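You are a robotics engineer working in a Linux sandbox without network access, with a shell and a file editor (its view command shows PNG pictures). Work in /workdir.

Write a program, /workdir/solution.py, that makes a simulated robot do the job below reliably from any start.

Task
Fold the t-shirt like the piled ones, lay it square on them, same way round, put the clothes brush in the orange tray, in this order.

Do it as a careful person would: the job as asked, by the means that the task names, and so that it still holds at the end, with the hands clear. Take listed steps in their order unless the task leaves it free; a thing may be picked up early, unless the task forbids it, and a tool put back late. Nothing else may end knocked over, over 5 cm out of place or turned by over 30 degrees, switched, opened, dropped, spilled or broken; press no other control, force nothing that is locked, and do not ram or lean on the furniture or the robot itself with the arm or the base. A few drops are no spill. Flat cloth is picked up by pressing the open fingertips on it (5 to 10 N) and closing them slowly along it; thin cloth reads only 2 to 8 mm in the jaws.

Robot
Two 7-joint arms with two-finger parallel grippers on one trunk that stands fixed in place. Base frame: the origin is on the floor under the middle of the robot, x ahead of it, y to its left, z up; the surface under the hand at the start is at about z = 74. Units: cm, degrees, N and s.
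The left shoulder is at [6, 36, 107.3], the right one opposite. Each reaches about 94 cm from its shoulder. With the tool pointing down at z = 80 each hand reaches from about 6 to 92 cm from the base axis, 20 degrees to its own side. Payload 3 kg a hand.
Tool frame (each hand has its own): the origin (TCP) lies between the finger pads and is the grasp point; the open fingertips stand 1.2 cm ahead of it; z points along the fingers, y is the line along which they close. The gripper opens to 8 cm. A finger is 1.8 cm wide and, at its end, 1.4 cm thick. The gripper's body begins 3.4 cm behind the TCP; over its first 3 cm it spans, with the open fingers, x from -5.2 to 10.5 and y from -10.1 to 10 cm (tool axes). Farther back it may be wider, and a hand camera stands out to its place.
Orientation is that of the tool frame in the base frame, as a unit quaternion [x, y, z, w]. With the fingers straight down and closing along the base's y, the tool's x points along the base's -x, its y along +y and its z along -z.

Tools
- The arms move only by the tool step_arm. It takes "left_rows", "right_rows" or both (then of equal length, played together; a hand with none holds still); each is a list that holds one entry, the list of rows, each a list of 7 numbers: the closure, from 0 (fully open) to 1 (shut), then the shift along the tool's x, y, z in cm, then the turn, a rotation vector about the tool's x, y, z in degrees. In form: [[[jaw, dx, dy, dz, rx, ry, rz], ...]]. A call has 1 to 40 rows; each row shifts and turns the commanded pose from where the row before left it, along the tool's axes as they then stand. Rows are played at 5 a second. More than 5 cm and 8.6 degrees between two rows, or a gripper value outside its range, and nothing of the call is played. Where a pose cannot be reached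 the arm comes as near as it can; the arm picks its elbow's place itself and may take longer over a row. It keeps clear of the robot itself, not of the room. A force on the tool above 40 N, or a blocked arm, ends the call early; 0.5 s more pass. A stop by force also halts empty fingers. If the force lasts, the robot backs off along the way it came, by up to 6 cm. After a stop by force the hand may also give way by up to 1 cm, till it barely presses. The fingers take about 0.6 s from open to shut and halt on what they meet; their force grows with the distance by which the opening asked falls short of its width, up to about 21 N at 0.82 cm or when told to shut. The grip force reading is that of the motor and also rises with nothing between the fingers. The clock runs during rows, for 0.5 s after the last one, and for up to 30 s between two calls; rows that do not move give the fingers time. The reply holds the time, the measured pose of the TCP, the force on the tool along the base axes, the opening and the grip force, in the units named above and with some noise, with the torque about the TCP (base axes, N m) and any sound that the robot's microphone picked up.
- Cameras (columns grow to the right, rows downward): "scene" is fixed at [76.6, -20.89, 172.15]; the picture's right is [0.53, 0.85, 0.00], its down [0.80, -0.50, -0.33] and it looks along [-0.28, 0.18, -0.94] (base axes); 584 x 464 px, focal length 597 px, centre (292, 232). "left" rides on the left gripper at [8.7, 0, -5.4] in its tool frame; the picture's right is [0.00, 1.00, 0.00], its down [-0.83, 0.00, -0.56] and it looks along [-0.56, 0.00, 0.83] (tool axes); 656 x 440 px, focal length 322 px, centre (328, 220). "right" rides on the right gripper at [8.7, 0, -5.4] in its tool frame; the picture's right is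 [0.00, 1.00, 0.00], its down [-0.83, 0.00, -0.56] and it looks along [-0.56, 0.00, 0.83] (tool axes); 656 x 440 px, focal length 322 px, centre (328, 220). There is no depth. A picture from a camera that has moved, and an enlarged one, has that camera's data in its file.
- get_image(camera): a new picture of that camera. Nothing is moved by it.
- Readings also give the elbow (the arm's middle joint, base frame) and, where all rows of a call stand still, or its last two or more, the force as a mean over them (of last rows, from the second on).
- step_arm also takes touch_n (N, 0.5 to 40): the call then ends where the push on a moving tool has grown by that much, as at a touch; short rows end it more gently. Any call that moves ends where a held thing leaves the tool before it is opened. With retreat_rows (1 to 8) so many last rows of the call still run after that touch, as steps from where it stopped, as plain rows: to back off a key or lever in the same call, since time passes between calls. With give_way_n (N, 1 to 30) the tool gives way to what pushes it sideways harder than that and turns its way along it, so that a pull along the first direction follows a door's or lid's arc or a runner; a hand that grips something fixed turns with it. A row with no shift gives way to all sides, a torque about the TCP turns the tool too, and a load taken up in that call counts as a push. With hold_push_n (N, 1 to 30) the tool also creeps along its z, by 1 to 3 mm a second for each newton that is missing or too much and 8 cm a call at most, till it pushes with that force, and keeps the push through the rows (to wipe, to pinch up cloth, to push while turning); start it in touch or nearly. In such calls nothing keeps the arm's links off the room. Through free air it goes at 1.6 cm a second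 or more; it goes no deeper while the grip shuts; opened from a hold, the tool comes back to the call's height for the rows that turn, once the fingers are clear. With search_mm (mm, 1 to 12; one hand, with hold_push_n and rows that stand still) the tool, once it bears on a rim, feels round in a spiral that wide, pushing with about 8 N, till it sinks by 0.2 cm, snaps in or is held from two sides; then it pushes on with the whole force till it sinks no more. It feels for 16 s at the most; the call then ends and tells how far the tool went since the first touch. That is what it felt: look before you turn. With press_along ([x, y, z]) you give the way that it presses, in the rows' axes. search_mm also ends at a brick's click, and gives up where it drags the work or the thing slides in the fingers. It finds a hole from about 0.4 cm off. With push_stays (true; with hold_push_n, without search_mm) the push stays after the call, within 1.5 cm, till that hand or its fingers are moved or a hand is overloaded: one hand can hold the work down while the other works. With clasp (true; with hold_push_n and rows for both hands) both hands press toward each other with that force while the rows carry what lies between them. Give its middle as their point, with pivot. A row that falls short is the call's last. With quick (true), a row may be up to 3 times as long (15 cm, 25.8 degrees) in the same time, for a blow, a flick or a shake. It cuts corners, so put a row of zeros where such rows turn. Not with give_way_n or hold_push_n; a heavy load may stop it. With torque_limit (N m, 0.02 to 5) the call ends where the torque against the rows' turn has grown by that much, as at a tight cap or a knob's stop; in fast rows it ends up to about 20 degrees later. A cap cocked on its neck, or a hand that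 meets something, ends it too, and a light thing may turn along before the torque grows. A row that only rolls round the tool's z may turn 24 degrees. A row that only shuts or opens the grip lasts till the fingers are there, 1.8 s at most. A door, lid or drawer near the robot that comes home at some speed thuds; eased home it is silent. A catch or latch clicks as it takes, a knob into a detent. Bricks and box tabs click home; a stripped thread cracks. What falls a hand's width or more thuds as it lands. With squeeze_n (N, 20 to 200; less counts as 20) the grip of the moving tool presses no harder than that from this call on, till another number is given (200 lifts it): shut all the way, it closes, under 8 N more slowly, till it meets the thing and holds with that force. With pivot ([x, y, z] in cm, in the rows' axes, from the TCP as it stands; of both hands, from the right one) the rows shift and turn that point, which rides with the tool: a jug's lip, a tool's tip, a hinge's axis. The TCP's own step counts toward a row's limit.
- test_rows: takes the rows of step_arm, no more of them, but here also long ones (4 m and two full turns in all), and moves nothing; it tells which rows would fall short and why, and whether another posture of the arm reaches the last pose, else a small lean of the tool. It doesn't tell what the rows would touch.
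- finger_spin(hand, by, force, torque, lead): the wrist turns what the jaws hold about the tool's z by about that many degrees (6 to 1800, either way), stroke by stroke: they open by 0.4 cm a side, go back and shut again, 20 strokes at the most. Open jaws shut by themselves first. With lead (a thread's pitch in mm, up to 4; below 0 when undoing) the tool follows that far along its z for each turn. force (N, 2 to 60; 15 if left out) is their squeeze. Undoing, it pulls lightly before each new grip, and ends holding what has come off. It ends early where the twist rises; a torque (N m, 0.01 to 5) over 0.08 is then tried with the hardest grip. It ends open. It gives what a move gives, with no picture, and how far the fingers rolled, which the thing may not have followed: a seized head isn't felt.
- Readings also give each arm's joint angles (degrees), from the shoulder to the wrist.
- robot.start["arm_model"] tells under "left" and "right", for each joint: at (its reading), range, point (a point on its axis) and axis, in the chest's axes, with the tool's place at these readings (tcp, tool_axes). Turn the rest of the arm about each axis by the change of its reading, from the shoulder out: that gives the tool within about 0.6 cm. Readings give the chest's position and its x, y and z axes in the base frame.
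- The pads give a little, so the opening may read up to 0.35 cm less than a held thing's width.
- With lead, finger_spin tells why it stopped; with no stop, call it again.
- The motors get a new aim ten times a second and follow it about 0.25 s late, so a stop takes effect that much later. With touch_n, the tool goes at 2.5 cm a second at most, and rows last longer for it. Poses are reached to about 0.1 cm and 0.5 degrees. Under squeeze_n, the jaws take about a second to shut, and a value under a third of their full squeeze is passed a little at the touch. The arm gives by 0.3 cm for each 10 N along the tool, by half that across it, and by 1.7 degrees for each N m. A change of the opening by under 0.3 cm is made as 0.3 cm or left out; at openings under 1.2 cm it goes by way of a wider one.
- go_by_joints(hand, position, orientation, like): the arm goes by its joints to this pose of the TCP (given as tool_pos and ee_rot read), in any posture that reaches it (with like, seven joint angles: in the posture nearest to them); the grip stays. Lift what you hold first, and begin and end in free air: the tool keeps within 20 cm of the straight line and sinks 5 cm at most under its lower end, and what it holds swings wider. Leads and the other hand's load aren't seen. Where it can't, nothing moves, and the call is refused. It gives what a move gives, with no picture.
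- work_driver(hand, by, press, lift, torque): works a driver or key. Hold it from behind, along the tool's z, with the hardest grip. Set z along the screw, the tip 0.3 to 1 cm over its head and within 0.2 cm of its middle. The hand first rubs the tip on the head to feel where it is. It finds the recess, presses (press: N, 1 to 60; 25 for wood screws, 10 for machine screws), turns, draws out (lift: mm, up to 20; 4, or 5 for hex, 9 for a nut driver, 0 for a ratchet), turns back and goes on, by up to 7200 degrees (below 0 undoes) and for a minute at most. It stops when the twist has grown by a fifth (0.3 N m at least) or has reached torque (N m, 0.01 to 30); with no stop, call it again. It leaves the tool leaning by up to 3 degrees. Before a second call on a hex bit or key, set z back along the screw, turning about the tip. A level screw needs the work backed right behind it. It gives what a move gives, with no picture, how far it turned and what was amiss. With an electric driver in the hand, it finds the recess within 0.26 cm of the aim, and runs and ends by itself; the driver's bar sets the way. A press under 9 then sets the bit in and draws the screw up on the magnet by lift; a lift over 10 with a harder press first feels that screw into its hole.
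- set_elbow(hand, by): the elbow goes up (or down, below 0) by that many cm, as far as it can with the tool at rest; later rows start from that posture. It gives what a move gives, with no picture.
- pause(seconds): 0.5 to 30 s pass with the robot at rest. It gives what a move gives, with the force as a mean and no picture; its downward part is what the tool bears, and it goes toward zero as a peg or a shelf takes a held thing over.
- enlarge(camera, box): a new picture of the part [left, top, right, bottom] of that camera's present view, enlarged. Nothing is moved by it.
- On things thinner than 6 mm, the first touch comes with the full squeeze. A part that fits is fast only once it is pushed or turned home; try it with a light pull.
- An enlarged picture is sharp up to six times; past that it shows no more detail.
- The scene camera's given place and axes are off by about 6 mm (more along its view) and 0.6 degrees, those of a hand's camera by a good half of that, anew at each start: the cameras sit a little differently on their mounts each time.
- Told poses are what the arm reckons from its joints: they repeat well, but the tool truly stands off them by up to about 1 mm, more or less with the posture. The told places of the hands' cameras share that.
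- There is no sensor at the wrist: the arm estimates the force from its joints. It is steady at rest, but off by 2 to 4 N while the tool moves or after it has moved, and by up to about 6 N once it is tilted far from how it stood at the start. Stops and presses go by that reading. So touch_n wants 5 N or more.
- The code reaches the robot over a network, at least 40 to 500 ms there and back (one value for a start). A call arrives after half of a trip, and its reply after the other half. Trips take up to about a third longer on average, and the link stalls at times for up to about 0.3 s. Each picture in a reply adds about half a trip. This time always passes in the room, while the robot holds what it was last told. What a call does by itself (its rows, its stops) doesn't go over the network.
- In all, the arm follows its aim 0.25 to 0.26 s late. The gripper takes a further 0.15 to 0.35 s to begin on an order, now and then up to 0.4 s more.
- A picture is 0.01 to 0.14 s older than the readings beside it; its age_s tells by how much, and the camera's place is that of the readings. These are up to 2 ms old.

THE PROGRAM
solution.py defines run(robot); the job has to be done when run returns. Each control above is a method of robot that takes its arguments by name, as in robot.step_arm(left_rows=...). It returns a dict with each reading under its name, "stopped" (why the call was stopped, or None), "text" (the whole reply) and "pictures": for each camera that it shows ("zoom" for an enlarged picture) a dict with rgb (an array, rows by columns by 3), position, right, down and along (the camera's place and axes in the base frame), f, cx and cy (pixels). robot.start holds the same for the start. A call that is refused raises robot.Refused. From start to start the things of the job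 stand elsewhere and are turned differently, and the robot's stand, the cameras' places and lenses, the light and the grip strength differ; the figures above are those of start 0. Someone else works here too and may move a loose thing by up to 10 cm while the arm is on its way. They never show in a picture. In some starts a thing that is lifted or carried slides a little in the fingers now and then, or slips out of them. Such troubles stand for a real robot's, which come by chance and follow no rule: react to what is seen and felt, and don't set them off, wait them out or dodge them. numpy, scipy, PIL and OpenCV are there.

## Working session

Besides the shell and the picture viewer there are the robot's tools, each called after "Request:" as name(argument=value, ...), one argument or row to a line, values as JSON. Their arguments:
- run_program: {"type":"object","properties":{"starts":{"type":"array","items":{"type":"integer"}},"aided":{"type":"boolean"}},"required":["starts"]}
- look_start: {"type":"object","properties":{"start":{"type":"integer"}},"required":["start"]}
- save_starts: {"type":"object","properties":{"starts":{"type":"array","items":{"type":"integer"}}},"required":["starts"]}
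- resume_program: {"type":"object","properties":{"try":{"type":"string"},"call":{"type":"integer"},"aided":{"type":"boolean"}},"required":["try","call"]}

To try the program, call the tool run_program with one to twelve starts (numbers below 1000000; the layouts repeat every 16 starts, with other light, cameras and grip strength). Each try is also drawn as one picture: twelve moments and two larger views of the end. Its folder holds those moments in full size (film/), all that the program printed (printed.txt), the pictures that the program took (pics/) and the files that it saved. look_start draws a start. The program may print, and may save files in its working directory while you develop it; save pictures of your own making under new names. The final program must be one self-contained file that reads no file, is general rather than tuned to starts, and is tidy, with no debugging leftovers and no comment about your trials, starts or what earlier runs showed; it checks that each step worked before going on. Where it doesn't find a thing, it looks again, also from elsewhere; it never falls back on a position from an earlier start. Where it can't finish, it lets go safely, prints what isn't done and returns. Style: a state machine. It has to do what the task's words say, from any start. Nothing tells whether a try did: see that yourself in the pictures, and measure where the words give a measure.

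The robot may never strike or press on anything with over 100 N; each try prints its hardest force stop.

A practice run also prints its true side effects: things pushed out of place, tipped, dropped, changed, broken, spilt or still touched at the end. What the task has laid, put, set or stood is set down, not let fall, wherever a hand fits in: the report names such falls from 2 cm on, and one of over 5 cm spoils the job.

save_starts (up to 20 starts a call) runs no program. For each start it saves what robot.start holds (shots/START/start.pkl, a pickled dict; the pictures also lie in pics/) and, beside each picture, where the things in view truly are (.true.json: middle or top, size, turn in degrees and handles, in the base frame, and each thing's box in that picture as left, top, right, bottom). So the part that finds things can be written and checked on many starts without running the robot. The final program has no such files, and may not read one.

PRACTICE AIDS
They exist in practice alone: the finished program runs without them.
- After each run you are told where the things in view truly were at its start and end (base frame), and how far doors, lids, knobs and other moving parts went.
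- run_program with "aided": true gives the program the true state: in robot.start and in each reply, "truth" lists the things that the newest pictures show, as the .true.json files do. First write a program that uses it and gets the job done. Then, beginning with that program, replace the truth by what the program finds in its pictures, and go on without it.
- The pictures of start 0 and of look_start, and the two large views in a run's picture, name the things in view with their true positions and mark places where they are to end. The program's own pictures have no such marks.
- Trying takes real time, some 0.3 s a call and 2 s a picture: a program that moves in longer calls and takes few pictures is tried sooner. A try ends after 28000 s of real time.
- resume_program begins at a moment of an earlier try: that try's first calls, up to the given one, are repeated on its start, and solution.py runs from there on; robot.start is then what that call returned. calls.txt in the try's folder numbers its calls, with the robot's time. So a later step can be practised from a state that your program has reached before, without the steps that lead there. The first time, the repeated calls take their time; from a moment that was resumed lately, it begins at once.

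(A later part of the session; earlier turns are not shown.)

```bash
mkdir -p /workdir/dev && cd /workdir/dev && cat > lib0.py <<'EOF'
import math, time, pickle
import numpy as np
import cv2
from scipy.spatial.transform import Rotation as Rot, Slerp

DOWN = Rot.from_matrix(np.diag([-1.0, 1.0, -1.0]))
HANDS = ("left", "right")

def ori(yaw=0.0, pitch=0.0, roll=0.0):
    """yaw about base z; pitch>0 leans the fingertips away (+x before yaw); roll>0 leans them to +y."""
    return Rot.from_euler("z", yaw, degrees=True) * Rot.from_euler("y", -pitch, degrees=True) * Rot.from_euler("x", roll, degrees=True) * DOWN

class Rig:
    def __init__(self, robot):
        self.robot = robot
        self.last = robot.start
        self.jaw = {h: (0.0 if robot.start[h + "_grip_width"] > 7 else 1.0 if robot.start[h + "_grip_width"] < 1.2 else 1-robot.start[h + "_grip_width"]/8) for h in HANDS}
        self.n = 0
    def pos(self, h): return np.array(self.last[h + "_tool_pos"], float)
    def rot(self, h): return Rot.from_quat(self.last[h + "_ee_rot"])
    def log(self, tag):
        r = self.last
        print(f"[{tag}] t={r['time_s']} stop={r.get('stopped')}", *[f"{h[0]}:{r[h+'_tool_pos']} F={r[h+'_force']} w={r[h+'_grip_width']}" for h in HANDS], flush=True)
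    def rows(self, h, poses):
        p, q = self.pos(h), self.rot(h)
        out = []
        for (p1, q1, jaw) in poses:
            out.append([float(jaw), *map(float, q.inv().apply(p1 - p)), *map(float, (q.inv() * q1).as_rotvec(degrees=True))])
            p, q = p1, q1
        return out
    def play(self, tracks, tag="", **kw):
        n = max(len(t) for t in tracks.values())
        tracks = {h: list(t) + [t[-1]] * (n - len(t)) for h, t in tracks.items()}
        rows = {h: self.rows(h, t) for h, t in tracks.items()}
        for i in range(0, n, 40):
            self.last = self.robot.step_arm(**{h + "_rows": [r[i:i + 40]] for h, r in rows.items()}, **kw)
            if self.last["stopped"]: break
        for h, t in tracks.items(): self.jaw[h] = t[-1][2]
        self.log(tag)
        return self.last
    def path(self, ways, step=4.0, turn=8.0):
        """ways: hand -> list of (pos, rot or None)"""
        cur = {h: (self.pos(h), self.rot(h)) for h in ways}
        out = {h: [] for h in ways}
        for k in range(max(len(w) for w in ways.values())):
            goal = {}
            for h, w in ways.items():
                g = w[min(k, len(w) - 1)]
                goal[h] = (np.array(g[0], float), g[1] if g[1] is not None else cur[h][1])
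            n = max(max(1, math.ceil(np.linalg.norm(goal[h][0] - cur[h][0]) / step), math.ceil(np.degrees((cur[h][1].inv() * goal[h][1]).magnitude()) / turn)) for h in ways)
            for h in ways:
                rv = (cur[h][1].inv() * goal[h][1]).as_rotvec()
                for i in range(1, n + 1):
                    out[h].append((cur[h][0] + (goal[h][0] - cur[h][0]) * i / n, cur[h][1] * Rot.from_rotvec(rv * i / n), self.jaw[h]))
            cur = goal
        return out
    def go(self, tag="go", step=4.0, turn=8.0, opts=None, **ways):
        return self.play(self.path(ways, step, turn), tag, **(opts or {}))
    def snap(self, cam, name=None):
        r = self.robot.get_image(camera=cam)
        pic = r["pictures"][cam]
        self.n += 1
        d = dict(pic); d["truth"] = r.get("truth")
        d["state"] = {k: v for k, v in self.last.items() if k not in ("pictures", "text", "arm_model")}
        pickle.dump(d, open(f"snap_{self.n:02d}_{name or ''}_{cam}.pkl", "wb"))
        return d
EOF
cat > e1.py <<'EOF'
def run(robot):
    g = Rig(robot)
    t0=time.time()
    print(robot.start.get("truth"))
    g.go(left=[([50, 10, 118], ori(0, -20))], right=[([52, -40, 120], ori(0, -25))])
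    print(g.last["text"]); print(g.last.keys(), list(g.last["pictures"])); print(time.time()-t0)
    for c in ("left", "right"):
        print(g.snap(c)["truth"])
    print(time.time()-t0)
    g.go(left=[([50, 40, 118], ori(0, -20))], right=[([45, -80, 115], ori(0, -30))])
    for c in ("left", "right", "scene"):
        print(g.snap(c)["truth"])
    g.go(right=[([52, -88, 100], ori(0, -34))])
    print(g.snap("right")["truth"])
    g.go(right=[([30, -70, 95], ori(-30, 10))])
    print(g.snap("right")["truth"])
    print(time.time()-t0)
EOF
cat lib0.py e1.py > ../solution.py
```

```text
(no output)
```

Request:
run_program(
  starts=[9],
  aided=true,
)

```text
start 9: the program ran to its end; ended at 15 s after 11 calls; force stops 0; side effects: none; picture: runs/003_start9/film.png
truly, at the start (base frame, cm): purple t-shirt middle [56.8, -19.4, 75.1], its own corners (two of the hem, then the upper outer ends) [[55.0, -5.6, 77.4], [86.7, -15.1, 74.2], [47.6, 11.1, 74.1], [57.4, -52.8, 74.1]], the middle of its top edge [35.2, -25.2, 74.2], 53% lying open; clothes brush middle [55.2, 24.8, 75.8], turned 75.0 degrees; crew tray top [72.0, 25.0, 74.4], turned -90.0 degrees; orange tray middle [72.0, 25.0, 75.7], turned -90.0 degrees
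truly, at the end (base frame, cm): purple t-shirt middle [56.8, -19.4, 75.1], its own corners (two of the hem, then the upper outer ends) [[55.0, -5.6, 77.4], [86.7, -15.1, 74.2], [47.6, 11.1, 74.1], [57.4, -52.8, 74.1]], the middle of its top edge [35.2, -25.2, 74.2], 53% lying open; clothes brush middle [55.2, 24.8, 75.8], turned 75.0 degrees; crew tray top [72.0, 25.0, 74.4], turned -90.0 degrees; folded purple t-shirt middle [58.2, -72.1, 78.9], turned -79.0 degrees; folded purple t-shirt middle [58.2, -71.5, 76.9], turned -78.0 degrees; folded purple t-shirt middle [57.8, -72.2, 75.0], turned -80.0 degrees
d purple t-shirt', 'centre': [58.2, -71.5, 76.9], 'size': [28.6, 37.2, 2.0], 'yaw': -78.0, 'tilt': 0, 'foot_top_z': [76.0, 77.9]}, {'name': 'folded purple t-shirt', 'centre': [57.8, -72.2, 75.0], 'size': [28.6, 37.2, 2.0], 'yaw': -80.0, 'tilt': 0, 'foot_top_z': [74.0, 76.0]}]
[go] t=10.2 stop=None l:[50.04, 39.9, 117.96] F=[2.5, 0.7, -1.3] w=8.01 r:[51.94, -88.07, 99.94] F=[-1.4, -1.4, -1.8] w=8.01
[{'name': 'purple t-shirt', 'centre': [56.8, -19.4, 75.1], 'corners': [[86.7, -15.1, 74.2], [49.7, 12.8, 74.3], [33.7, -33.2, 74.2], [58.8, -52.7, 74.1]], 'top_z': 79.8, 'own_corners': [[55.0, -5.6, 77.4], [86.7, -15.1, 74.2], [47.6, 11.1, 74.1], [57.4, -52.8, 74.1]], 'lies_open': 0.53, 'neck': [35.2, -25.2, 74.2]}, {'name': 'clothes brush', 'centre': [55.2, 24.8, 75.8], 'size': [11.0, 3.8, 3.6], 'yaw': 75.0, 'tilt': 0, 'foot_top_z': [74.0, 77.6]}, {'name': 'crew tray', 'top': [72.0, 25.0, 74.4], 'size': [17.2, 10.2], 'yaw': -90.0}, {'name': 'folded purple t-shirt', 'centre': [58.2, -72.1, 78.9], 'size': [28.6, 37.2, 2.0], 'yaw': -79.0, 'tilt': 0, 'foot_top_z': [77.9, 79.9]}, {'name': 'folded purple t-shirt', 'centre': [58.2, -71.5, 76.9], 'size': [28.6, 37.2, 2.0], 'yaw':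 -78.0, 'tilt': 0, 'foot_top_z': [76.0, 77.9]}, {'name': 'folded purple t-shirt', 'centre': [57.8, -72.2, 75.0], 'size': [28.6, 37.2, 2.0], 'yaw': -80.0, 'tilt': 0, 'foot_top_z': [74.0, 76.0]}]
[go] t=13.9 stop=None l:[50.03, 39.94, 117.94] F=[3.2, -0.7, -0.6] w=8.01 r:[30.01, -70.09, 95.07] F=[-0.7, 0.9, 0.6] w=8.01
[{'name': 'purple t-shirt', 'centre': [56.8, -19.4, 75.1], 'corners': [[86.7, -15.1, 74.2], [49.7, 12.8, 74.3], [33.7, -33.2, 74.2], [58.8, -52.7, 74.1]], 'top_z': 79.8, 'own_corners': [[55.0, -5.6, 77.4], [86.7, -15.1, 74.2], [47.6, 11.1, 74.1], [57.4, -52.8, 74.1]], 'lies_open': 0.53, 'neck': [35.2, -25.2, 74.2]}, {'name': 'clothes brush', 'centre': [55.2, 24.8, 75.8], 'size': [11.0, 3.8, 3.6], 'yaw': 75.0, 'tilt': 0, 'foot_top_z': [74.0, 77.6]}, {'name': 'crew tray', 'top': [72.0, 25.0, 74.4], 'size': [17.2, 10.2], 'yaw': -90.0}, {'name': 'folded purple t-shirt', 'centre': [58.2, -72.1, 78.9], 'size': [28.6, 37.2, 2.0], 'yaw': -79.0, 'tilt': 0, 'foot_top_z': [77.9, 79.9]}, {'name': 'folded purple t-shirt', 'centre': [58.2, -71.5, 76.9], 'size': [28.6, 37.2, 2.0], 'yaw': -78.0, 'tilt': 0, 'foot_top_z': [76.0, 77.9]}, {'name': 'folded purple t-shirt', 'centre': [57.8, -72.2, 75.0], 'size': [28.6, 37.2, 2.0], 'yaw': -80.0, 'tilt': 0, 'foot_top_z': [74.0, 76.0]}]
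17.719048261642456
```

```bash
cd /workdir/runs/003_start9; ls -R . | head -60; cat calls.txt; cut -c1-300 printed.txt | head -40
```

```text
.:
calls.txt
film
film.png
pics
printed.txt
snap_01__left.pkl
snap_02__right.pkl
snap_03__left.pkl
snap_04__right.pkl
snap_05__scene.pkl
snap_06__right.pkl
snap_07__right.pkl
solution.py

./film:
00_0s.png
01_0s.png
02_7s.png
03_7s.png
04_7s.png
05_8s.png
06_8s.png
07_14s.png
08_14s.png
09_14s.png
10_15s.png
11_15s.png

./pics:
000_left.json
000_left.png
000_right.json
000_right.png
000_scene.json
000_scene.png
002_left.json
002_left.png
003_right.json
003_right.png
006_left.json
006_left.png
007_right.json
007_right.png
008_scene.json
008_scene.png
010_right.json
010_right.png
013_right.json
013_right.png
1 2.1 s step_arm
2 2.4 s get_image
3 2.9 s get_image
4 6.8 s step_arm
5 7.1 s get_image
6 7.6 s get_image
7 8.0 s get_image
8 10.2 s step_arm
9 10.5 s get_image
10 13.9 s step_arm
11 14.2 s get_image
[{'name': 'purple t-shirt', 'centre': [56.8, -19.4, 75.1], 'corners': [[86.7, -15.1, 74.2], [49.7, 12.8, 74.3], [33.7, -33.2, 74.2], [58.8, -52.7, 74.1]], 'top_z': 79.8, 'own_corners': [[55.0, -5.6, 77.4], [86.7, -15.1, 74.2], [47.6, 11.1, 74.1], [57.4, -52.8, 74.1]], 'lies_open': 0.53, 'neck': [35.
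[go] t=2.1 stop=None l:[50.0, 10.08, 117.98] F=[1.6, -0.1, 0.7] w=8.01 r:[51.99, -39.91, 120.12] F=[-1.0, 0.1, 0.5] w=8.01
time_s: 2.1
left_tool_pos: [50.0, 10.08, 117.98]
left_ee_rot: [-0.001, 0.985, 0.001, -0.173]
left_force: [1.6, -0.1, 0.7]
left_moment: [0.2, 0.35, -0.02]
left_grip_width: 8.01
left_grasp_force: 0.0
left_joint angles: [17.5, 2.6, 9.6, 97.2, 8.5, 98.1, 27.0]
left_elbow: [14.69, 31.8, 138.5]
right_tool_pos: [51.99, -39.91, 120.12]
right_ee_rot: [-0.001, 0.977, 0.002, -0.213]
right_force: [-1.0, 0.1, 0.5]
right_moment: [-0.18, -0.09, -0.07]
right_grip_width: 8.01
right_grasp_force: 0.1
right_joint angles: [1.9, -1.1, -6.0, 98.1, -1.7, 107.6, -4.4]
right_elbow: [13.61, -36.61, 139.12]
left joints allow a turn about the tool's z of: [230.0, -90.0]
right joints allow a turn about the tool's z of: [120.0, -200.0]
chest position: [-0.0, 0.04, 107.31]
chest axes: [[1.0, -0.0001, 0.0], [0.0001, 1.0, -0.0002], [0.0, 0.0002, 1.0]]
dict_keys(['stopped', 'text', 'time_s', 'left_tool_pos', 'left_ee_rot', 'left_force', 'left_moment', 'left_grip_width', 'left_grasp_force', 'left_joint angles', 'left_elbow', 'right_tool_pos', 'right_ee_rot', 'right_force', 'right_moment', 'right_grip_width', 'right_grasp_force', 'right_joint angles
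1.869210958480835
[{'name': 'purple t-shirt', 'centre': [56.8, -19.4, 75.1], 'corners': [[86.7, -15.1, 74.2], [49.7, 12.8, 74.3], [33.7, -33.2, 74.2], [58.8, -52.7, 74.1]], 'top_z': 79.8, 'own_corners': [[55.0, -5.6, 77.4], [86.7, -15.1, 74.2], [47.6, 11.1, 74.1], [57.4, -52.8, 74.1]], 'lies_open': 0.53, 'neck': [35.
[{'name': 'purple t-shirt', 'centre': [56.8, -19.4, 75.1], 'corners': [[86.7, -15.1, 74.2], [49.7, 12.8, 74.3], [33.7, -33.2, 74.2], [58.8, -52.7, 74.1]], 'top_z': 79.8, 'own_corners': [[55.0, -5.6, 77.4], [86.7, -15.1, 74.2], [47.6, 11.1, 74.1], [57.4, -52.8, 74.1]], 'lies_open': 0.53, 'neck': [35.
4.040761947631836
[go] t=6.8 stop=None l:[50.02, 39.95, 117.94] F=[2.6, 0.4, 0.3] w=8.01 r:[44.98, -79.98, 115.19] F=[-0.8, -1.0, -0.9] w=8.01
[{'name': 'purple t-shirt', 'centre': [56.8, -19.4, 75.1], 'corners': [[86.7, -15.1, 74.2], [49.7, 12.8, 74.3], [33.7, -33.2, 74.2], [58.8, -52.7, 74.1]], 'top_z': 79.8, 'own_corners': [[55.0, -5.6, 77.4], [86.7, -15.1, 74.2], [47.6, 11.1, 74.1], [57.4, -52.8, 74.1]], 'lies_open': 0.53, 'neck': [35.
[{'name': 'purple t-shirt', 'centre': [56.8, -19.4, 75.1], 'corners': [[86.7, -15.1, 74.2], [49.7, 12.8, 74.3], [33.7, -33.2, 74.2], [58.8, -52.7, 74.1]], 'top_z': 79.8, 'own_corners': [[55.0, -5.6, 77.4], [86.7, -15.1, 74.2], [47.6, 11.1, 74.1], [57.4, -52.8, 74.1]], 'lies_open': 0.53, 'neck': [35.
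[{'name': 'purple t-shirt', 'centre': [56.8, -19.4, 75.1], 'corners': [[86.7, -15.1, 74.2], [49.7, 12.8, 74.3], [33.7, -33.2, 74.2], [58.8, -52.7, 74.1]], 'top_z': 79.8, 'own_corners': [[55.0, -5.6, 77.4], [86.7, -15.1, 74.2], [47.6, 11.1, 74.1], [57.4, -52.8, 74.1]], 'lies_open': 0.53, 'neck': [35.
[go] t=10.2 stop=None l:[50.04, 39.9, 117.96] F=[2.5, 0.7, -1.3] w=8.01 r:[51.94, -88.07, 99.94] F=[-1.4, -1.4, -1.8] w=8.01
[{'name': 'purple t-shirt', 'centre': [56.8, -19.4, 75.1], 'corners': [[86.7, -15.1, 74.2], [49.7, 12.8, 74.3], [33.7, -33.2, 74.2], [58.8, -52.7, 74.1]], 'top_z': 79.8, 'own_corners': [[55.0, -5.6, 77.4], [86.7, -15.1, 74.2], [47.6, 11.1, 74.1], [57.4, -52.8, 74.1]], 'lies_open': 0.53, 'neck': [35.
[go] t=13.9 stop=None l:[50.03, 39.94, 117.94] F=[3.2, -0.7, -0.6] w=8.01 r:[30.01, -70.09, 95.07] F=[-0.7, 0.9, 0.6] w=8.01
[{'name': 'purple t-shirt', 'centre': [56.8, -19.4, 75.1], 'corners': [[86.7, -15.1, 74.2], [49.7, 12.8, 74.3], [33.7, -33.2, 74.2], [58.8, -52.7, 74.1]], 'top_z': 79.8, 'own_corners': [[55.0, -5.6, 77.4], [86.7, -15.1, 74.2], [47.6, 11.1, 74.1], [57.4, -52.8, 74.1]], 'lies_open': 0.53, 'neck': [35.
17.719048261642456
```

View /workdir/runs/003_start9/film.png

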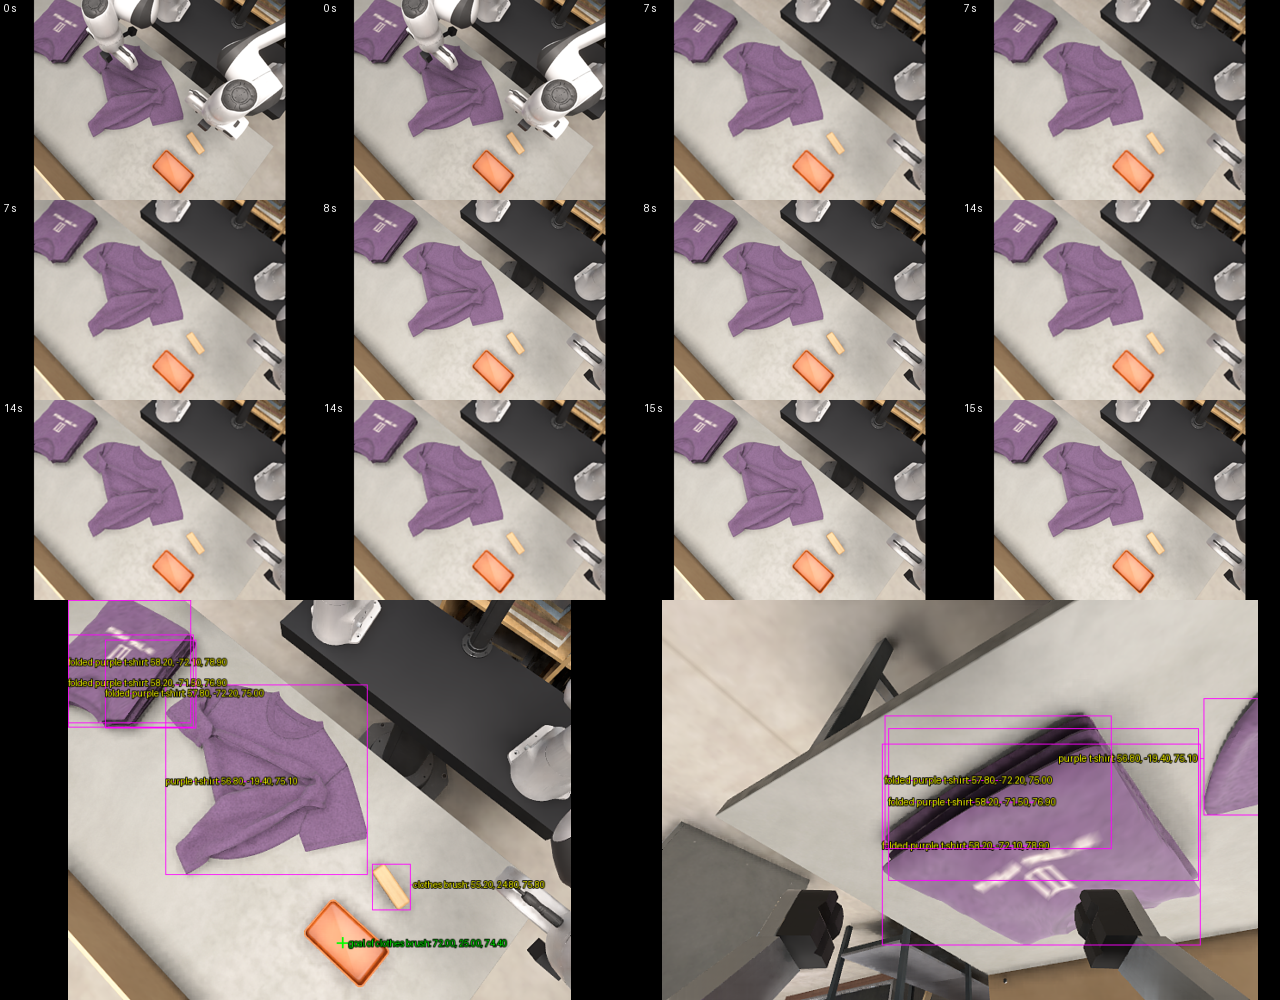

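```bash
cd /workdir/dev && cat > viz.py <<'EOF'
import pickle, glob, sys, json, numpy as np, cv2
def load(p):
    if p.endswith('.pkl'): return pickle.load(open(p,'rb'))
    d=json.load(open(p[:-4]+'.json')); d={k:(np.array(v) if isinstance(v,list) else v) for k,v in d.items()}
    d['rgb']=cv2.imread(p)[:,:,::-1].copy(); return d
def proj(pic,P):
    d=np.asarray(P,float)-pic['position']
    z=d@pic['along']; z=np.where(z>1e-3,z,1e-3)
    return np.stack([pic['cx']+pic['f']*(d@pic['right'])/z, pic['cy']+pic['f']*(d@pic['down'])/z],-1)
def ortho(pic,z,xr,yr,s=6,grid=True):
    # picture up = +x, picture left = +y
    xs=np.arange(xr[1],xr[0],-1/s); ys=np.arange(yr[1],yr[0],-1/s)
    X,Y=np.meshgrid(xs,ys,indexing='ij')
    uv=(proj(pic,np.stack([X,Y,np.full_like(X,z)],-1))-0.5).astype(np.float32)
    im=cv2.remap(pic['rgb'],uv[...,0],uv[...,1],cv2.INTER_CUBIC)
    if grid:
        o=im.copy()
        for x in range(int(np.ceil(xr[0]/10))*10,int(xr[1])+1,10):
            r=int(round((xr[1]-x)*s)); cv2.line(o,(0,r),(im.shape[1],r),(0,255,255),1)
        for y in range(int(np.ceil(yr[0]/10))*10,int(yr[1])+1,10):
            c=int(round((yr[1]-y)*s)); cv2.line(o,(c,0),(c,im.shape[0]),(0,255,255),1)
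        im=cv2.addWeighted(im,.75,o,.25,0)
        for x in range(int(np.ceil(xr[0]/10))*10,int(xr[1])+1,10): cv2.putText(im,str(x),(0,int((xr[1]-x)*s)+4),0,.38,(255,0,0),1)
        for y in range(int(np.ceil(yr[0]/10))*10,int(yr[1])+1,10): cv2.putText(im,str(y),(int((yr[1]-y)*s)-10,10),0,.38,(255,0,0),1)
    return im
def save(n,im): cv2.imwrite('/workdir/tmp/'+n+'.png',np.ascontiguousarray(im[:,:,::-1]))
def tile(ims,cols,w=None,labels=None):
    if w: ims=[cv2.resize(i,(w,int(i.shape[0]*w/i.shape[1])),interpolation=cv2.INTER_AREA) for i in ims]
    H=max(i.shape[0] for i in ims); W=max(i.shape[1] for i in ims)
    rows=(len(ims)+cols-1)//cols
    out=np.zeros((rows*H,cols*W,3),np.uint8)
    for k,i in enumerate(ims):
        r,c=divmod(k,cols); out[r*H:r*H+i.shape[0],c*W:c*W+i.shape[1]]=i
        if labels: cv2.putText(out,str(labels[k]),(c*W+18,r*H+28),0,.55,(255,255,0),2)
    return out
EOF
python3 -c "
from viz import *
R='../runs/003_start9/'
a=ortho(load(R+'snap_02__right.pkl'),74.2,(15,105),(-100,50),7)
b=ortho(load(R+'snap_03__left.pkl'),74.2,(15,105),(-100,50),7)
c=ortho(load(R+'snap_04__right.pkl'),74.2,(15,105),(-100,50),7)
a[:,:int(35*7)]=b[:,:int(35*7)]; a[:,int(105*7):]=c[:,int(105*7):]
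save('a',a)
save('b',np.hstack([ortho(load(R+'snap_04__right.pkl'),79.9,(32,84),(-95,-48),11),ortho(load(R+'snap_06__right.pkl'),79.9,(32,84),(-95,-48),11)]))
"
```

```text
(no output)
```

View /workdir/tmp/a.png

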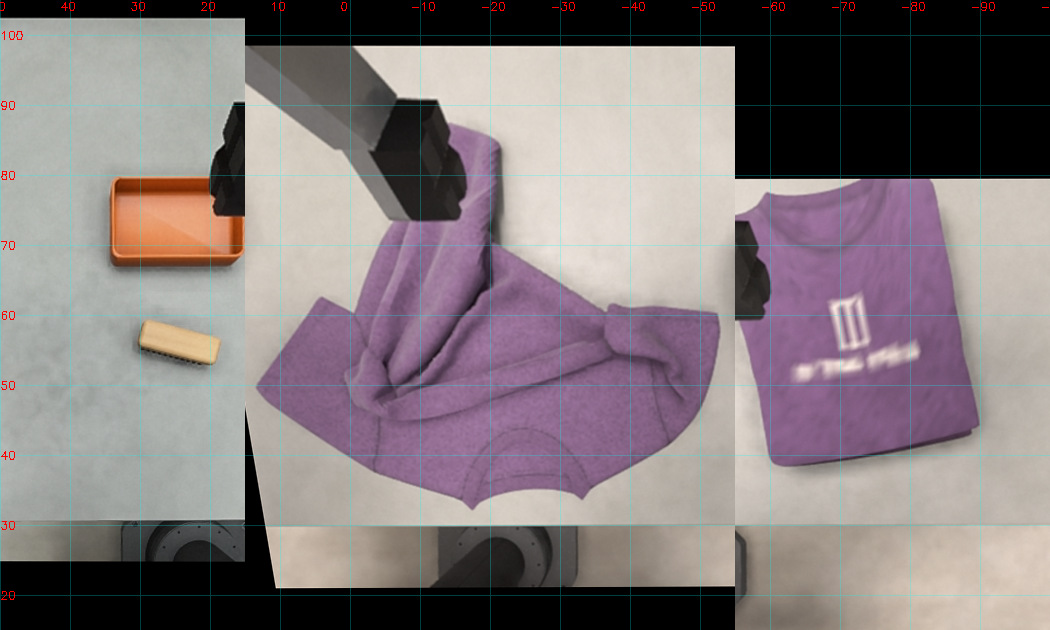

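View /workdir/tmp/b.png

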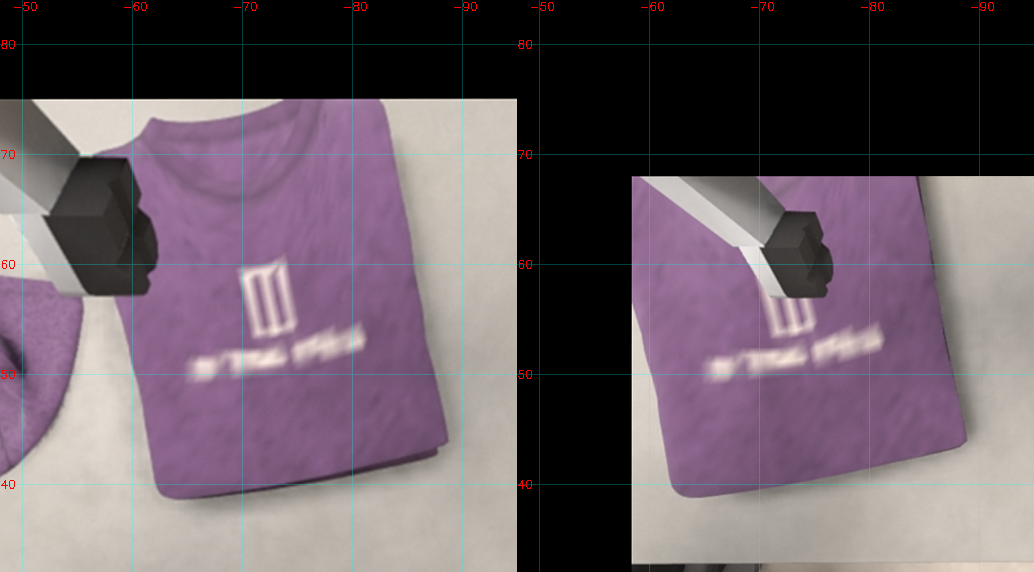

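```bash
cd /workdir/dev && cat >> lib0.py <<'EOF'
    def set_jaw(self, jaws, n=2):
        return self.play({h: [(self.pos(h), self.rot(h), j)] * n for h, j in jaws.items()}, "jaw")
    def pinch(self, hands, push=7, rows=8, shut=1.0):
        r = {h + "_rows": [[[self.jaw[h], 0, 0, 0, 0, 0, 0]] * 4 + [[self.jaw[h] + (shut - self.jaw[h]) * (i + 1) / rows, 0, 0, 0, 0, 0, 0] for i in range(rows)] + [[shut, 0, 0, 0, 0, 0, 0]] * 3] for h in hands}
        self.last = self.robot.step_arm(**r, hold_push_n=push)
        for h in hands: self.jaw[h] = shut
        self.log("pinch")
        return self.last
T0 = time.time()
_log = Rig.log
def _log2(self, tag):
    print(f"({time.time()-T0:.0f}s)", end=" "); _log(self, tag)
Rig.log = _log2
def shirt_truth(d):
    for t in d["truth"] or []:
        if t["name"] == "purple t-shirt": print("   truth", {k: v for k, v in t.items() if k not in ("name", "box")})
EOF
cat > e2.py <<'EOF'
def run(robot):
    g = Rig(robot)
    g.jaw = {"left": 0.4, "right": 0.4}
    L, R = np.array([38.5, -11, 0]), np.array([38.8, -39.5, 0])
    up = lambda p, z: [p[0], p[1], z]
    g.go(left=[(up(L, 88), ori(-86)), (up(L, 75.9), None)], right=[(up(R, 88), ori(94)), (up(R, 75.9), None)])
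    g.snap("left"); g.snap("right")
    g.pinch(HANDS)
    print(g.last["text"])
    g.snap("left"); g.snap("right")
    g.go(step=2, left=[(up(L, 85), None)], right=[(up(R, 85), None)])
    g.snap("left"); g.snap("right"); shirt_truth(g.snap("scene"))
    g.go(step=4, left=[([45, -8, 120], ori(-90)), ([38, -2, 148], ori(-90, 0, 0))], right=[([45, -36.5, 120], ori(90)), ([38, -30.5, 148], ori(90))])
    g.snap("left"); g.snap("right"); shirt_truth(g.snap("scene"))
EOF
cat lib0.py e2.py > ../solution.py
```

```text
(no output)
```

Request:
run_program(
  starts=[9],
  aided=true,
)

```text
start 9: the program ran to its end; ended at 25 s after 14 calls; force stops 0; side effects: crew tee is still touched; picture: runs/004_start9/film.png
truly, at the start (base frame, cm): purple t-shirt middle [56.8, -19.4, 75.1], its own corners (two of the hem, then the upper outer ends) [[55.0, -5.6, 77.4], [86.7, -15.1, 74.2], [47.6, 11.1, 74.1], [57.4, -52.8, 74.1]], the middle of its top edge [35.2, -25.2, 74.2], 53% lying open; clothes brush middle [55.2, 24.8, 75.8], turned 75.0 degrees; crew tray top [72.0, 25.0, 74.4], turned -90.0 degrees; orange tray middle [72.0, 25.0, 75.7], turned -90.0 degrees
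truly, at the end (base frame, cm): purple t-shirt middle [38.7, -16.3, 117.3], its own corners (two of the hem, then the upper outer ends) [[38.9, -35.1, 81.8], [42.8, -1.2, 81.2], [35.7, 4.3, 124.6], [43.2, -35.0, 125.3]], the middle of its top edge [36.1, -16.1, 146.1], 8% lying open; clothes brush middle [55.2, 24.8, 75.8], turned 75.0 degrees; crew tray top [72.0, 25.0, 74.4], turned -90.0 degrees
(4s) [go] t=3.9 stop=None l:[38.5, -11.01, 75.89] F=[1.8, 0.5, 0.3] w=4.8 r:[38.75, -39.41, 75.89] F=[-0.7, -0.7, 0.2] w=4.8
(71s) [pinch] t=14.3 stop=None l:[38.54, -11.09, 75.48] F=[1.9, 0.5, 6.8] w=0.66 r:[38.89, -39.44, 75.43] F=[1.3, 0.7, 7.2] w=0.59
time_s: 14.3
left_tool_pos: [38.54, -11.09, 75.48]
left_ee_rot: [0.681, 0.733, 0.003, 0.001]
left_force: [1.9, 0.5, 6.8]
left_mean force: [1.67, 0.26, 6.79]
left_moment: [0.1, 0.19, 0.02]
left_grip_width: 0.66
left_grasp_force: 6.9
left_joint angles: [39.1, 37.6, 14.6, 119.1, -21.5, 25.7, -15.5]
left_elbow: [24.61, 18.2, 127.49]
right_tool_pos: [38.89, -39.44, 75.43]
right_ee_rot: [0.731, -0.683, 0.002, -0.002]
right_force: [1.3, 0.7, 7.2]
right_mean force: [0.98, 0.46, 6.63]
right_moment: [-0.17, 0.05, -0.01]
right_grip_width: 0.59
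right_grasp_force: 8.3
right_joint angles: [-2.0, 18.4, 3.3, 163.1, 29.0, -2.0, -121.8]
right_elbow: [23.81, -36.22, 134.7]
left joints allow a turn about the tool's z of: [220.0, -190.0]
right joints allow a turn about the tool's z of: [280.0, -160.0]
chest position: [-0.01, 0.03, 107.31]
chest axes: [[1.0, 0.0, 0.0001], [0.0, 1.0, -0.0001], [-0.0001, 0.0001, 1.0]]
(93s) [go] t=17.1 stop=None l:[38.49, -10.85, 84.58] F=[2.5, -0.4, -2.0] w=0.62 r:[38.73, -39.58, 84.79] F=[-0.4, 0.5, -2.5] w=0.4
   truth {'centre': [52.8, -19.9, 76.3], 'corners': [[82.9, -15.3, 74.2], [44.5, 10.5, 74.2], [35.1, -33.1, 85.2], [54.2, -52.8, 74.2]], 'top_z': 86.5, 'own_corners': [[51.7, -5.8, 76.6], [82.9, -15.3, 74.2], [42.7, 8.5, 74.1], [51.5, -52.7, 74.2]], 'lies_open': 0.45, 'neck': [36.5, -25.1, 84.2]}
(142s) [go] t=23.4 stop=None l:[38.78, -2.34, 145.25] F=[1.1, -0.1, 0.1] w=0.48 r:[38.07, -30.31, 147.94] F=[-0.1, 0.7, -0.5] w=0.37
   truth {'centre': [38.5, -16.3, 117.3], 'corners': [[43.7, 4.0, 121.4], [35.6, 3.0, 124.5], [32.0, -32.4, 119.7], [43.2, -35.4, 125.3]], 'top_z': 148.9, 'own_corners': [[38.7, -35.3, 81.9], [41.4, -0.1, 81.1], [35.6, 3.0, 124.5], [43.2, -35.4, 125.3]], 'lies_open': 0.08, 'neck': [36.1, -16.1, 146.1]}
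```

```bash
cd /workdir/dev; cat > sheet.py <<'EOF'
import sys,glob
from viz import *
run=glob.glob(f'/workdir/runs/{int(sys.argv[1]):03d}_*')[0]
fs=sorted(glob.glob(run+'/snap_*.pkl'))
cols=int(sys.argv[2]); w=int(sys.argv[3])
if len(sys.argv)>4:
    sel=[int(x) for x in sys.argv[4].split(',')]; fs=[f for s in sel for f in fs if int(f.split('snap_')[1].split('_')[0])==s]
save('a',tile([load(f)['rgb'] for f in fs],cols,w,[f.split('snap_')[1][:-4] for f in fs]))
EOF
python3 sheet.py 4 3 440 1,2,3,4,5,6,7,9,10
```

```text
(no output)
```

View /workdir/tmp/a.png

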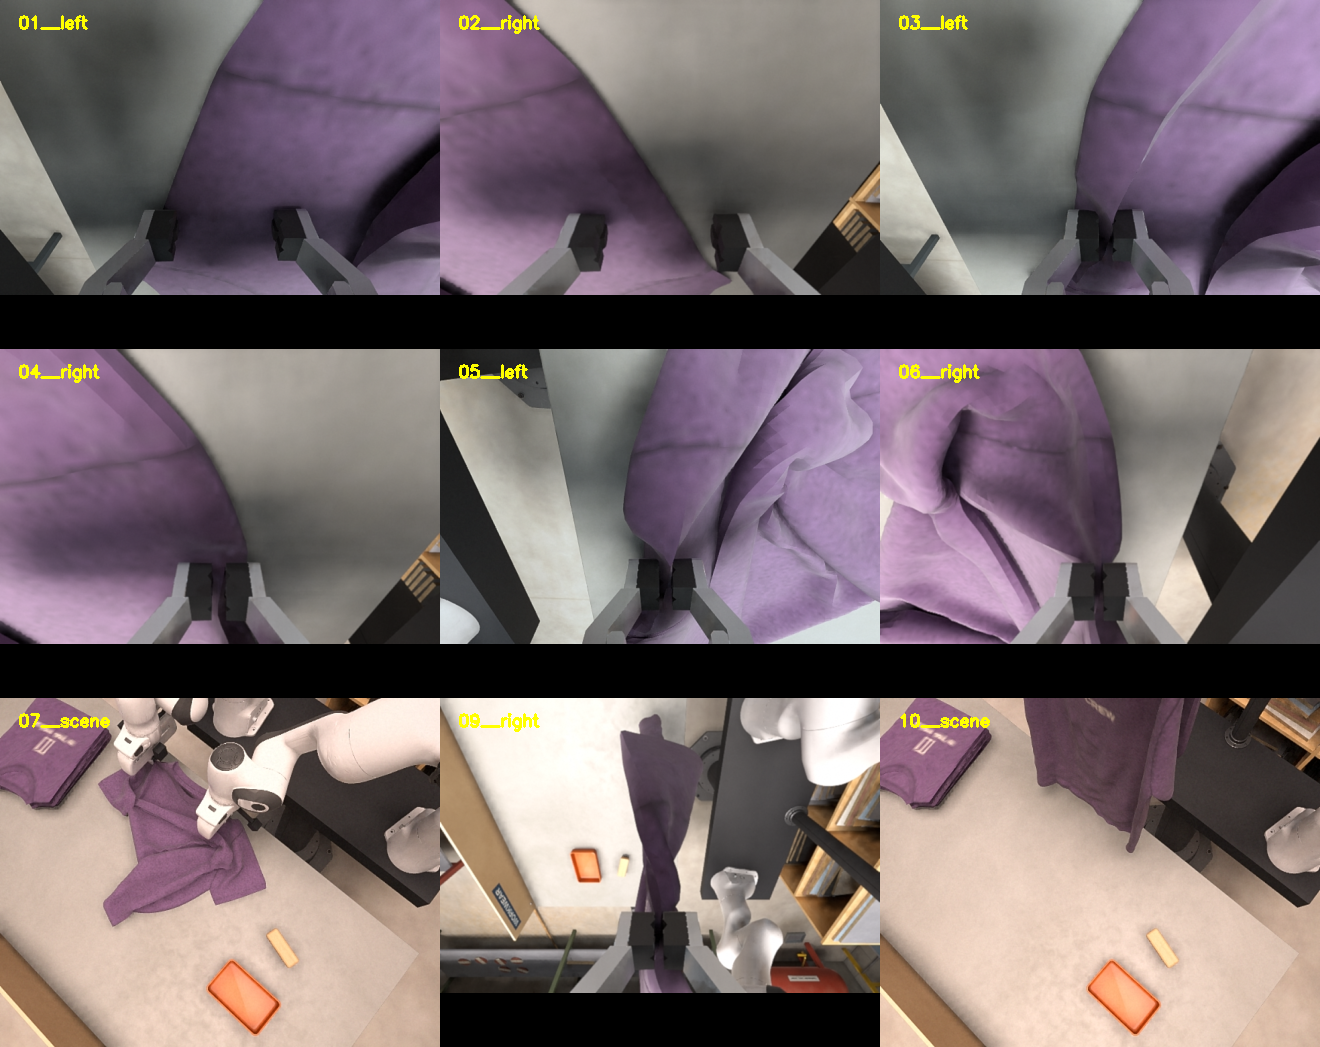

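```bash
cd /workdir/dev && cat > e3.py <<'EOF'
def run(robot):
    g = Rig(robot)
    g.go(step=5, right=[([48, -62, 118], ori(0, -15))])
    d = g.snap("right")
EOF
cat lib0.py e3.py > ../solution.py
```

```text
(no output)
```

Request:
run_program(
  starts=[0,1,3,4,8,12,13,15],
  aided=true,
)

```text
start 0: the program ran to its end; ended at 2 s after 2 calls; force stops 0; side effects: none; picture: runs/005_start0/film.png
truly, at the start (base frame, cm): purple t-shirt middle [63.6, -33.6, 75.1], its own corners (two of the hem, then the upper outer ends) [[61.9, -19.8, 77.4], [93.6, -29.3, 74.2], [54.4, -3.1, 74.1], [64.2, -67.0, 74.1]], the middle of its top edge [42.0, -39.3, 74.2], 53% lying open; clothes brush middle [58.6, 3.2, 75.8], turned 172.0 degrees; crew tray top [77.0, 10.0, 74.4], turned -90.0 degrees; orange tray middle [77.0, 10.0, 75.7], turned -90.0 degrees
truly, at the end (base frame, cm): purple t-shirt middle [63.6, -33.6, 75.1], its own corners (two of the hem, then the upper outer ends) [[61.9, -19.8, 77.4], [93.6, -29.3, 74.2], [54.4, -3.1, 74.1], [64.2, -67.0, 74.1]], the middle of its top edge [42.0, -39.3, 74.2], 53% lying open; clothes brush middle [58.6, 3.2, 75.8], turned 172.0 degrees; crew tray top [77.0, 10.0, 74.4], turned -90.0 degrees; orange tray middle [77.0, 10.0, 75.7], turned -90.0 degrees
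(1s) [go] t=1.8 stop=None l:[47.88, 7.74, 104.78] F=[0.2, -0.2, 0.1] w=7.99 r:[47.99, -61.98, 118.0] F=[-0.3, -1.7, 0.4] w=7.99

start 1: the program ran to its end; ended at 4 s after 2 calls; force stops 0; side effects: none; picture: runs/005_start1/film.png
truly, at the start (base frame, cm): purple t-shirt middle [48.0, -17.5, 75.1], its own corners (two of the hem, then the upper outer ends) [[46.2, -3.7, 77.4], [77.9, -13.1, 74.2], [38.7, 12.9, 74.1], [48.8, -50.9, 74.1]], the middle of its top edge [26.4, -23.4, 74.2], 53% lying open; clothes brush middle [41.1, 28.7, 75.8], turned 164.0 degrees; crew tray top [62.0, 25.0, 74.4], turned -90.0 degrees; orange tray middle [62.0, 25.0, 75.7], turned -90.0 degrees
truly, at the end (base frame, cm): purple t-shirt middle [48.0, -17.5, 75.1], its own corners (two of the hem, then the upper outer ends) [[46.2, -3.7, 77.4], [77.9, -13.1, 74.2], [38.7, 12.9, 74.1], [48.8, -50.9, 74.1]], the middle of its top edge [26.4, -23.4, 74.2], 53% lying open; clothes brush middle [41.1, 28.7, 75.8], turned 164.0 degrees; crew tray top [62.0, 25.0, 74.4], turned -90.0 degrees; orange tray middle [62.0, 25.0, 75.7], turned -90.0 degrees; folded purple t-shirt middle [48.8, -72.3, 78.9], turned -78.0 degrees; folded purple t-shirt middle [48.7, -71.7, 76.9], turned -77.0 degrees
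(2s) [go] t=3.2 stop=None l:[60.61, 34.15, 100.21] F=[-1.5, 1.6, -2.2] w=8.01 r:[48.08, -61.98, 118.03] F=[2.0, 0.8, -0.5] w=8.01

start 3: the program ran to its end; ended at 2 s after 2 calls; force stops 0; side effects: none; picture: runs/005_start3/film.png
truly, at the start (base frame, cm): purple t-shirt middle [63.1, -28.2, 75.1], its own corners (two of the hem, then the upper outer ends) [[61.2, -14.4, 77.4], [93.0, -23.7, 74.2], [53.7, 2.2, 74.1], [64.0, -61.6, 74.1]], the middle of its top edge [41.5, -34.2, 74.2], 53% lying open; clothes brush middle [47.3, 12.5, 75.8], turned -86.0 degrees; crew tray top [77.0, 15.0, 74.4], turned -90.0 degrees; orange tray middle [77.0, 15.0, 75.7], turned -90.0 degrees
truly, at the end (base frame, cm): purple t-shirt middle [63.1, -28.2, 75.1], its own corners (two of the hem, then the upper outer ends) [[61.2, -14.4, 77.4], [93.0, -23.7, 74.2], [53.7, 2.2, 74.1], [64.0, -61.6, 74.1]], the middle of its top edge [41.5, -34.2, 74.2], 53% lying open; clothes brush middle [47.3, 12.5, 75.8], turned -86.0 degrees; crew tray top [77.0, 15.0, 74.4], turned -90.0 degrees; orange tray middle [77.0, 15.0, 75.7], turned -90.0 degrees; folded purple t-shirt middle [57.0, -80.9, 78.9], turned -97.0 degrees
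(2s) [go] t=2.2 stop=None l:[62.84, 15.41, 108.86] F=[0.2, 0.0, 0.6] w=8.01 r:[47.96, -62.06, 118.04] F=[-0.4, 1.3, -1.7] w=8.01

start 4: the program ran to its end; ended at 3 s after 2 calls; force stops 0; side effects: none; picture: runs/005_start4/film.png
truly, at the start (base frame, cm): purple t-shirt middle [55.3, -23.1, 75.1], its own corners (two of the hem, then the upper outer ends) [[53.7, -9.2, 77.4], [85.3, -19.0, 74.2], [46.4, 7.5, 74.1], [55.7, -56.5, 74.1]], the middle of its top edge [33.6, -28.7, 74.2], 53% lying open; clothes brush middle [48.0, 19.1, 75.8], turned 22.0 degrees; crew tray top [72.0, 20.0, 74.4], turned -90.0 degrees; orange tray middle [72.0, 20.0, 75.7], turned -90.0 degrees
truly, at the end (base frame, cm): purple t-shirt middle [55.3, -23.1, 75.1], its own corners (two of the hem, then the upper outer ends) [[53.7, -9.2, 77.4], [85.3, -19.0, 74.2], [46.4, 7.5, 74.1], [55.7, -56.5, 74.1]], the middle of its top edge [33.6, -28.7, 74.2], 53% lying open; clothes brush middle [48.0, 19.1, 75.8], turned 22.0 degrees; crew tray top [72.0, 20.0, 74.4], turned -90.0 degrees; orange tray middle [72.0, 20.0, 75.7], turned -90.0 degrees; folded purple t-shirt middle [54.1, -77.3, 78.9], turned -89.0 degrees; folded purple t-shirt middle [54.2, -76.7, 76.9], turned -88.0 degrees
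(2s) [go] t=2.3 stop=None l:[49.12, 17.68, 101.63] F=[-0.5, 0.5, -0.1] w=7.99 r:[47.97, -61.94, 118.1] F=[2.1, 0.8, 0.1] w=7.99

start 8: the program ran to its end; ended at 2 s after 2 calls; force stops 0; side effects: none; picture: runs/005_start8/film.png
truly, at the start (base frame, cm): purple t-shirt middle [55.5, -27.8, 75.1], its own corners (two of the hem, then the upper outer ends) [[53.8, -14.0, 77.4], [85.5, -23.6, 74.2], [46.4, 2.7, 74.1], [56.0, -61.2, 74.1]], the middle of its top edge [33.9, -33.5, 74.2], 53% lying open; clothes brush middle [41.2, 13.8, 75.8], turned -49.0 degrees; crew tray top [72.0, 15.0, 74.4], turned -90.0 degrees; orange tray middle [72.0, 15.0, 75.7], turned -90.0 degrees
truly, at the end (base frame, cm): purple t-shirt middle [55.5, -27.8, 75.1], its own corners (two of the hem, then the upper outer ends) [[53.8, -14.0, 77.4], [85.5, -23.6, 74.2], [46.4, 2.7, 74.1], [56.0, -61.2, 74.1]], the middle of its top edge [33.9, -33.5, 74.2], 53% lying open; clothes brush middle [41.2, 13.8, 75.8], turned -49.0 degrees; crew tray top [72.0, 15.0, 74.4], turned -90.0 degrees; orange tray middle [72.0, 15.0, 75.7], turned -90.0 degrees; folded purple t-shirt middle [56.4, -82.3, 78.9], turned -87.0 degrees
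(2s) [go] t=2.1 stop=None l:[56.18, 17.36, 107.62] F=[0.8, -0.1, 1.1] w=8.01 r:[47.93, -62.02, 117.99] F=[-0.5, -0.9, 0.4] w=8.01

start 12: the program ran to its end; ended at 4 s after 2 calls; force stops 0; side effects: none; picture: runs/005_start12/film.png
truly, at the start (base frame, cm): purple t-shirt middle [51.8, -34.4, 75.1], its own corners (two of the hem, then the upper outer ends) [[50.1, -20.6, 77.4], [81.7, -30.1, 74.2], [42.6, -3.9, 74.1], [52.4, -67.8, 74.1]], the middle of its top edge [30.2, -40.2, 74.2], 53% lying open; clothes brush middle [38.6, 11.5, 75.8], turned -23.0 degrees; crew tray top [67.0, 10.0, 74.4], turned -90.0 degrees; orange tray middle [67.0, 10.0, 75.7], turned -90.0 degrees
truly, at the end (base frame, cm): purple t-shirt middle [51.8, -34.4, 75.1], its own corners (two of the hem, then the upper outer ends) [[50.1, -20.6, 77.4], [81.7, -30.1, 74.2], [42.6, -3.9, 74.1], [52.4, -67.8, 74.1]], the middle of its top edge [30.2, -40.2, 74.2], 53% lying open; clothes brush middle [38.6, 11.5, 75.8], turned -23.0 degrees; crew tray top [67.0, 10.0, 74.4], turned -90.0 degrees; orange tray middle [67.0, 10.0, 75.7], turned -90.0 degrees
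(3s) [go] t=3.2 stop=None l:[54.76, 9.91, 103.65] F=[-0.4, -0.3, -0.7] w=8.0 r:[47.99, -61.9, 117.95] F=[0.0, 0.2, -0.5] w=8.0

start 13: the program ran to its end; ended at 4 s after 2 calls; force stops 0; side effects: none; picture: runs/005_start13/film.png
truly, at the start (base frame, cm): purple t-shirt middle [46.8, -14.4, 75.1], its own corners (two of the hem, then the upper outer ends) [[45.1, -0.6, 77.4], [76.7, -10.1, 74.2], [37.6, 16.1, 74.1], [47.4, -47.8, 74.1]], the middle of its top edge [25.2, -20.2, 74.2], 53% lying open; clothes brush middle [28.9, 25.3, 75.8], turned -168.0 degrees; crew tray top [62.0, 30.0, 74.4], turned -90.0 degrees; orange tray middle [62.0, 30.0, 75.7], turned -90.0 degrees
truly, at the end (base frame, cm): purple t-shirt middle [46.8, -14.4, 75.1], its own corners (two of the hem, then the upper outer ends) [[45.1, -0.6, 77.4], [76.7, -10.1, 74.2], [37.6, 16.1, 74.1], [47.4, -47.8, 74.1]], the middle of its top edge [25.2, -20.2, 74.2], 53% lying open; clothes brush middle [28.9, 25.3, 75.8], turned -168.0 degrees; crew tray top [62.0, 30.0, 74.4], turned -90.0 degrees; orange tray middle [62.0, 30.0, 75.7], turned -90.0 degrees; folded purple t-shirt middle [42.8, -68.1, 78.9], turned -105.0 degrees; folded purple t-shirt middle [43.1, -67.5, 76.9], turned -104.0 degrees
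(4s) [go] t=3.6 stop=None l:[46.52, 32.7, 101.6] F=[-0.9, 0.6, 0.5] w=8.02 r:[48.11, -61.91, 118.05] F=[0.4, -0.6, -0.3] w=8.02

start 15: the program ran to its end; ended at 3 s after 2 calls; force stops 0; side effects: none; picture: runs/005_start15/film.png
truly, at the start (base frame, cm): purple t-shirt middle [62.5, -27.8, 75.1], its own corners (two of the hem, then the upper outer ends) [[60.8, -14.0, 77.4], [92.5, -23.6, 74.2], [53.4, 2.7, 74.3], [63.0, -61.2, 74.1]], the middle of its top edge [40.9, -33.5, 74.2], 53% lying open; clothes brush middle [56.6, 5.9, 75.8], turned -3.0 degrees; crew tray top [77.0, 15.0, 74.4], turned -90.0 degrees; orange tray middle [77.0, 15.0, 75.7], turned -90.0 degrees
truly, at the end (base frame, cm): purple t-shirt middle [62.5, -27.8, 75.1], its own corners (two of the hem, then the upper outer ends) [[60.8, -14.0, 77.4], [92.5, -23.6, 74.2], [53.4, 2.7, 74.3], [63.0, -61.2, 74.1]], the middle of its top edge [40.9, -33.5, 74.2], 53% lying open; clothes brush middle [56.6, 5.9, 75.8], turned -3.0 degrees; crew tray top [77.0, 15.0, 74.4], turned -90.0 degrees; orange tray middle [77.0, 15.0, 75.7], turned -90.0 degrees; folded purple t-shirt middle [59.6, -77.7, 78.9], turned -89.0 degrees
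(2s) [go] t=2.5 stop=None l:[63.79, 14.68, 103.42] F=[-0.1, -0.4, 0.4] w=7.99 r:[48.01, -62.01, 117.98] F=[-0.8, -1.3, 0.0] w=7.99
```

```bash
cd /workdir/runs; ls -la --time-style=full-iso */printed.txt
```

```text
-rw-r--r-- 1 agent agent 8496 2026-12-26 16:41:53.732000309 +0000 003_start9/printed.txt
-rw-r--r-- 1 agent agent 2030 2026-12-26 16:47:58.100260714 +0000 004_start9/printed.txt
-rw-r--r-- 1 agent agent  128 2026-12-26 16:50:24.734587261 +0000 005_start0/printed.txt
-rw-r--r-- 1 agent agent  130 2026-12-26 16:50:24.644628457 +0000 005_start1/printed.txt
-rw-r--r-- 1 agent agent  127 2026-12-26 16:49:59.902016898 +0000 005_start12/printed.txt
-rw-r--r-- 1 agent agent  128 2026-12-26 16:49:58.661946090 +0000 005_start13/printed.txt
-rw-r--r-- 1 agent agent  131 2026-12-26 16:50:00.982683928 +0000 005_start15/printed.txt
-rw-r--r-- 1 agent agent  129 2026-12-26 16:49:58.876350129 +0000 005_start3/printed.txt
-rw-r--r-- 1 agent agent  128 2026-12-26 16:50:00.737588273 +0000 005_start4/printed.txt
-rw-r--r-- 1 agent agent  130 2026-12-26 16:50:00.617058013 +0000 005_start8/printed.txt
```

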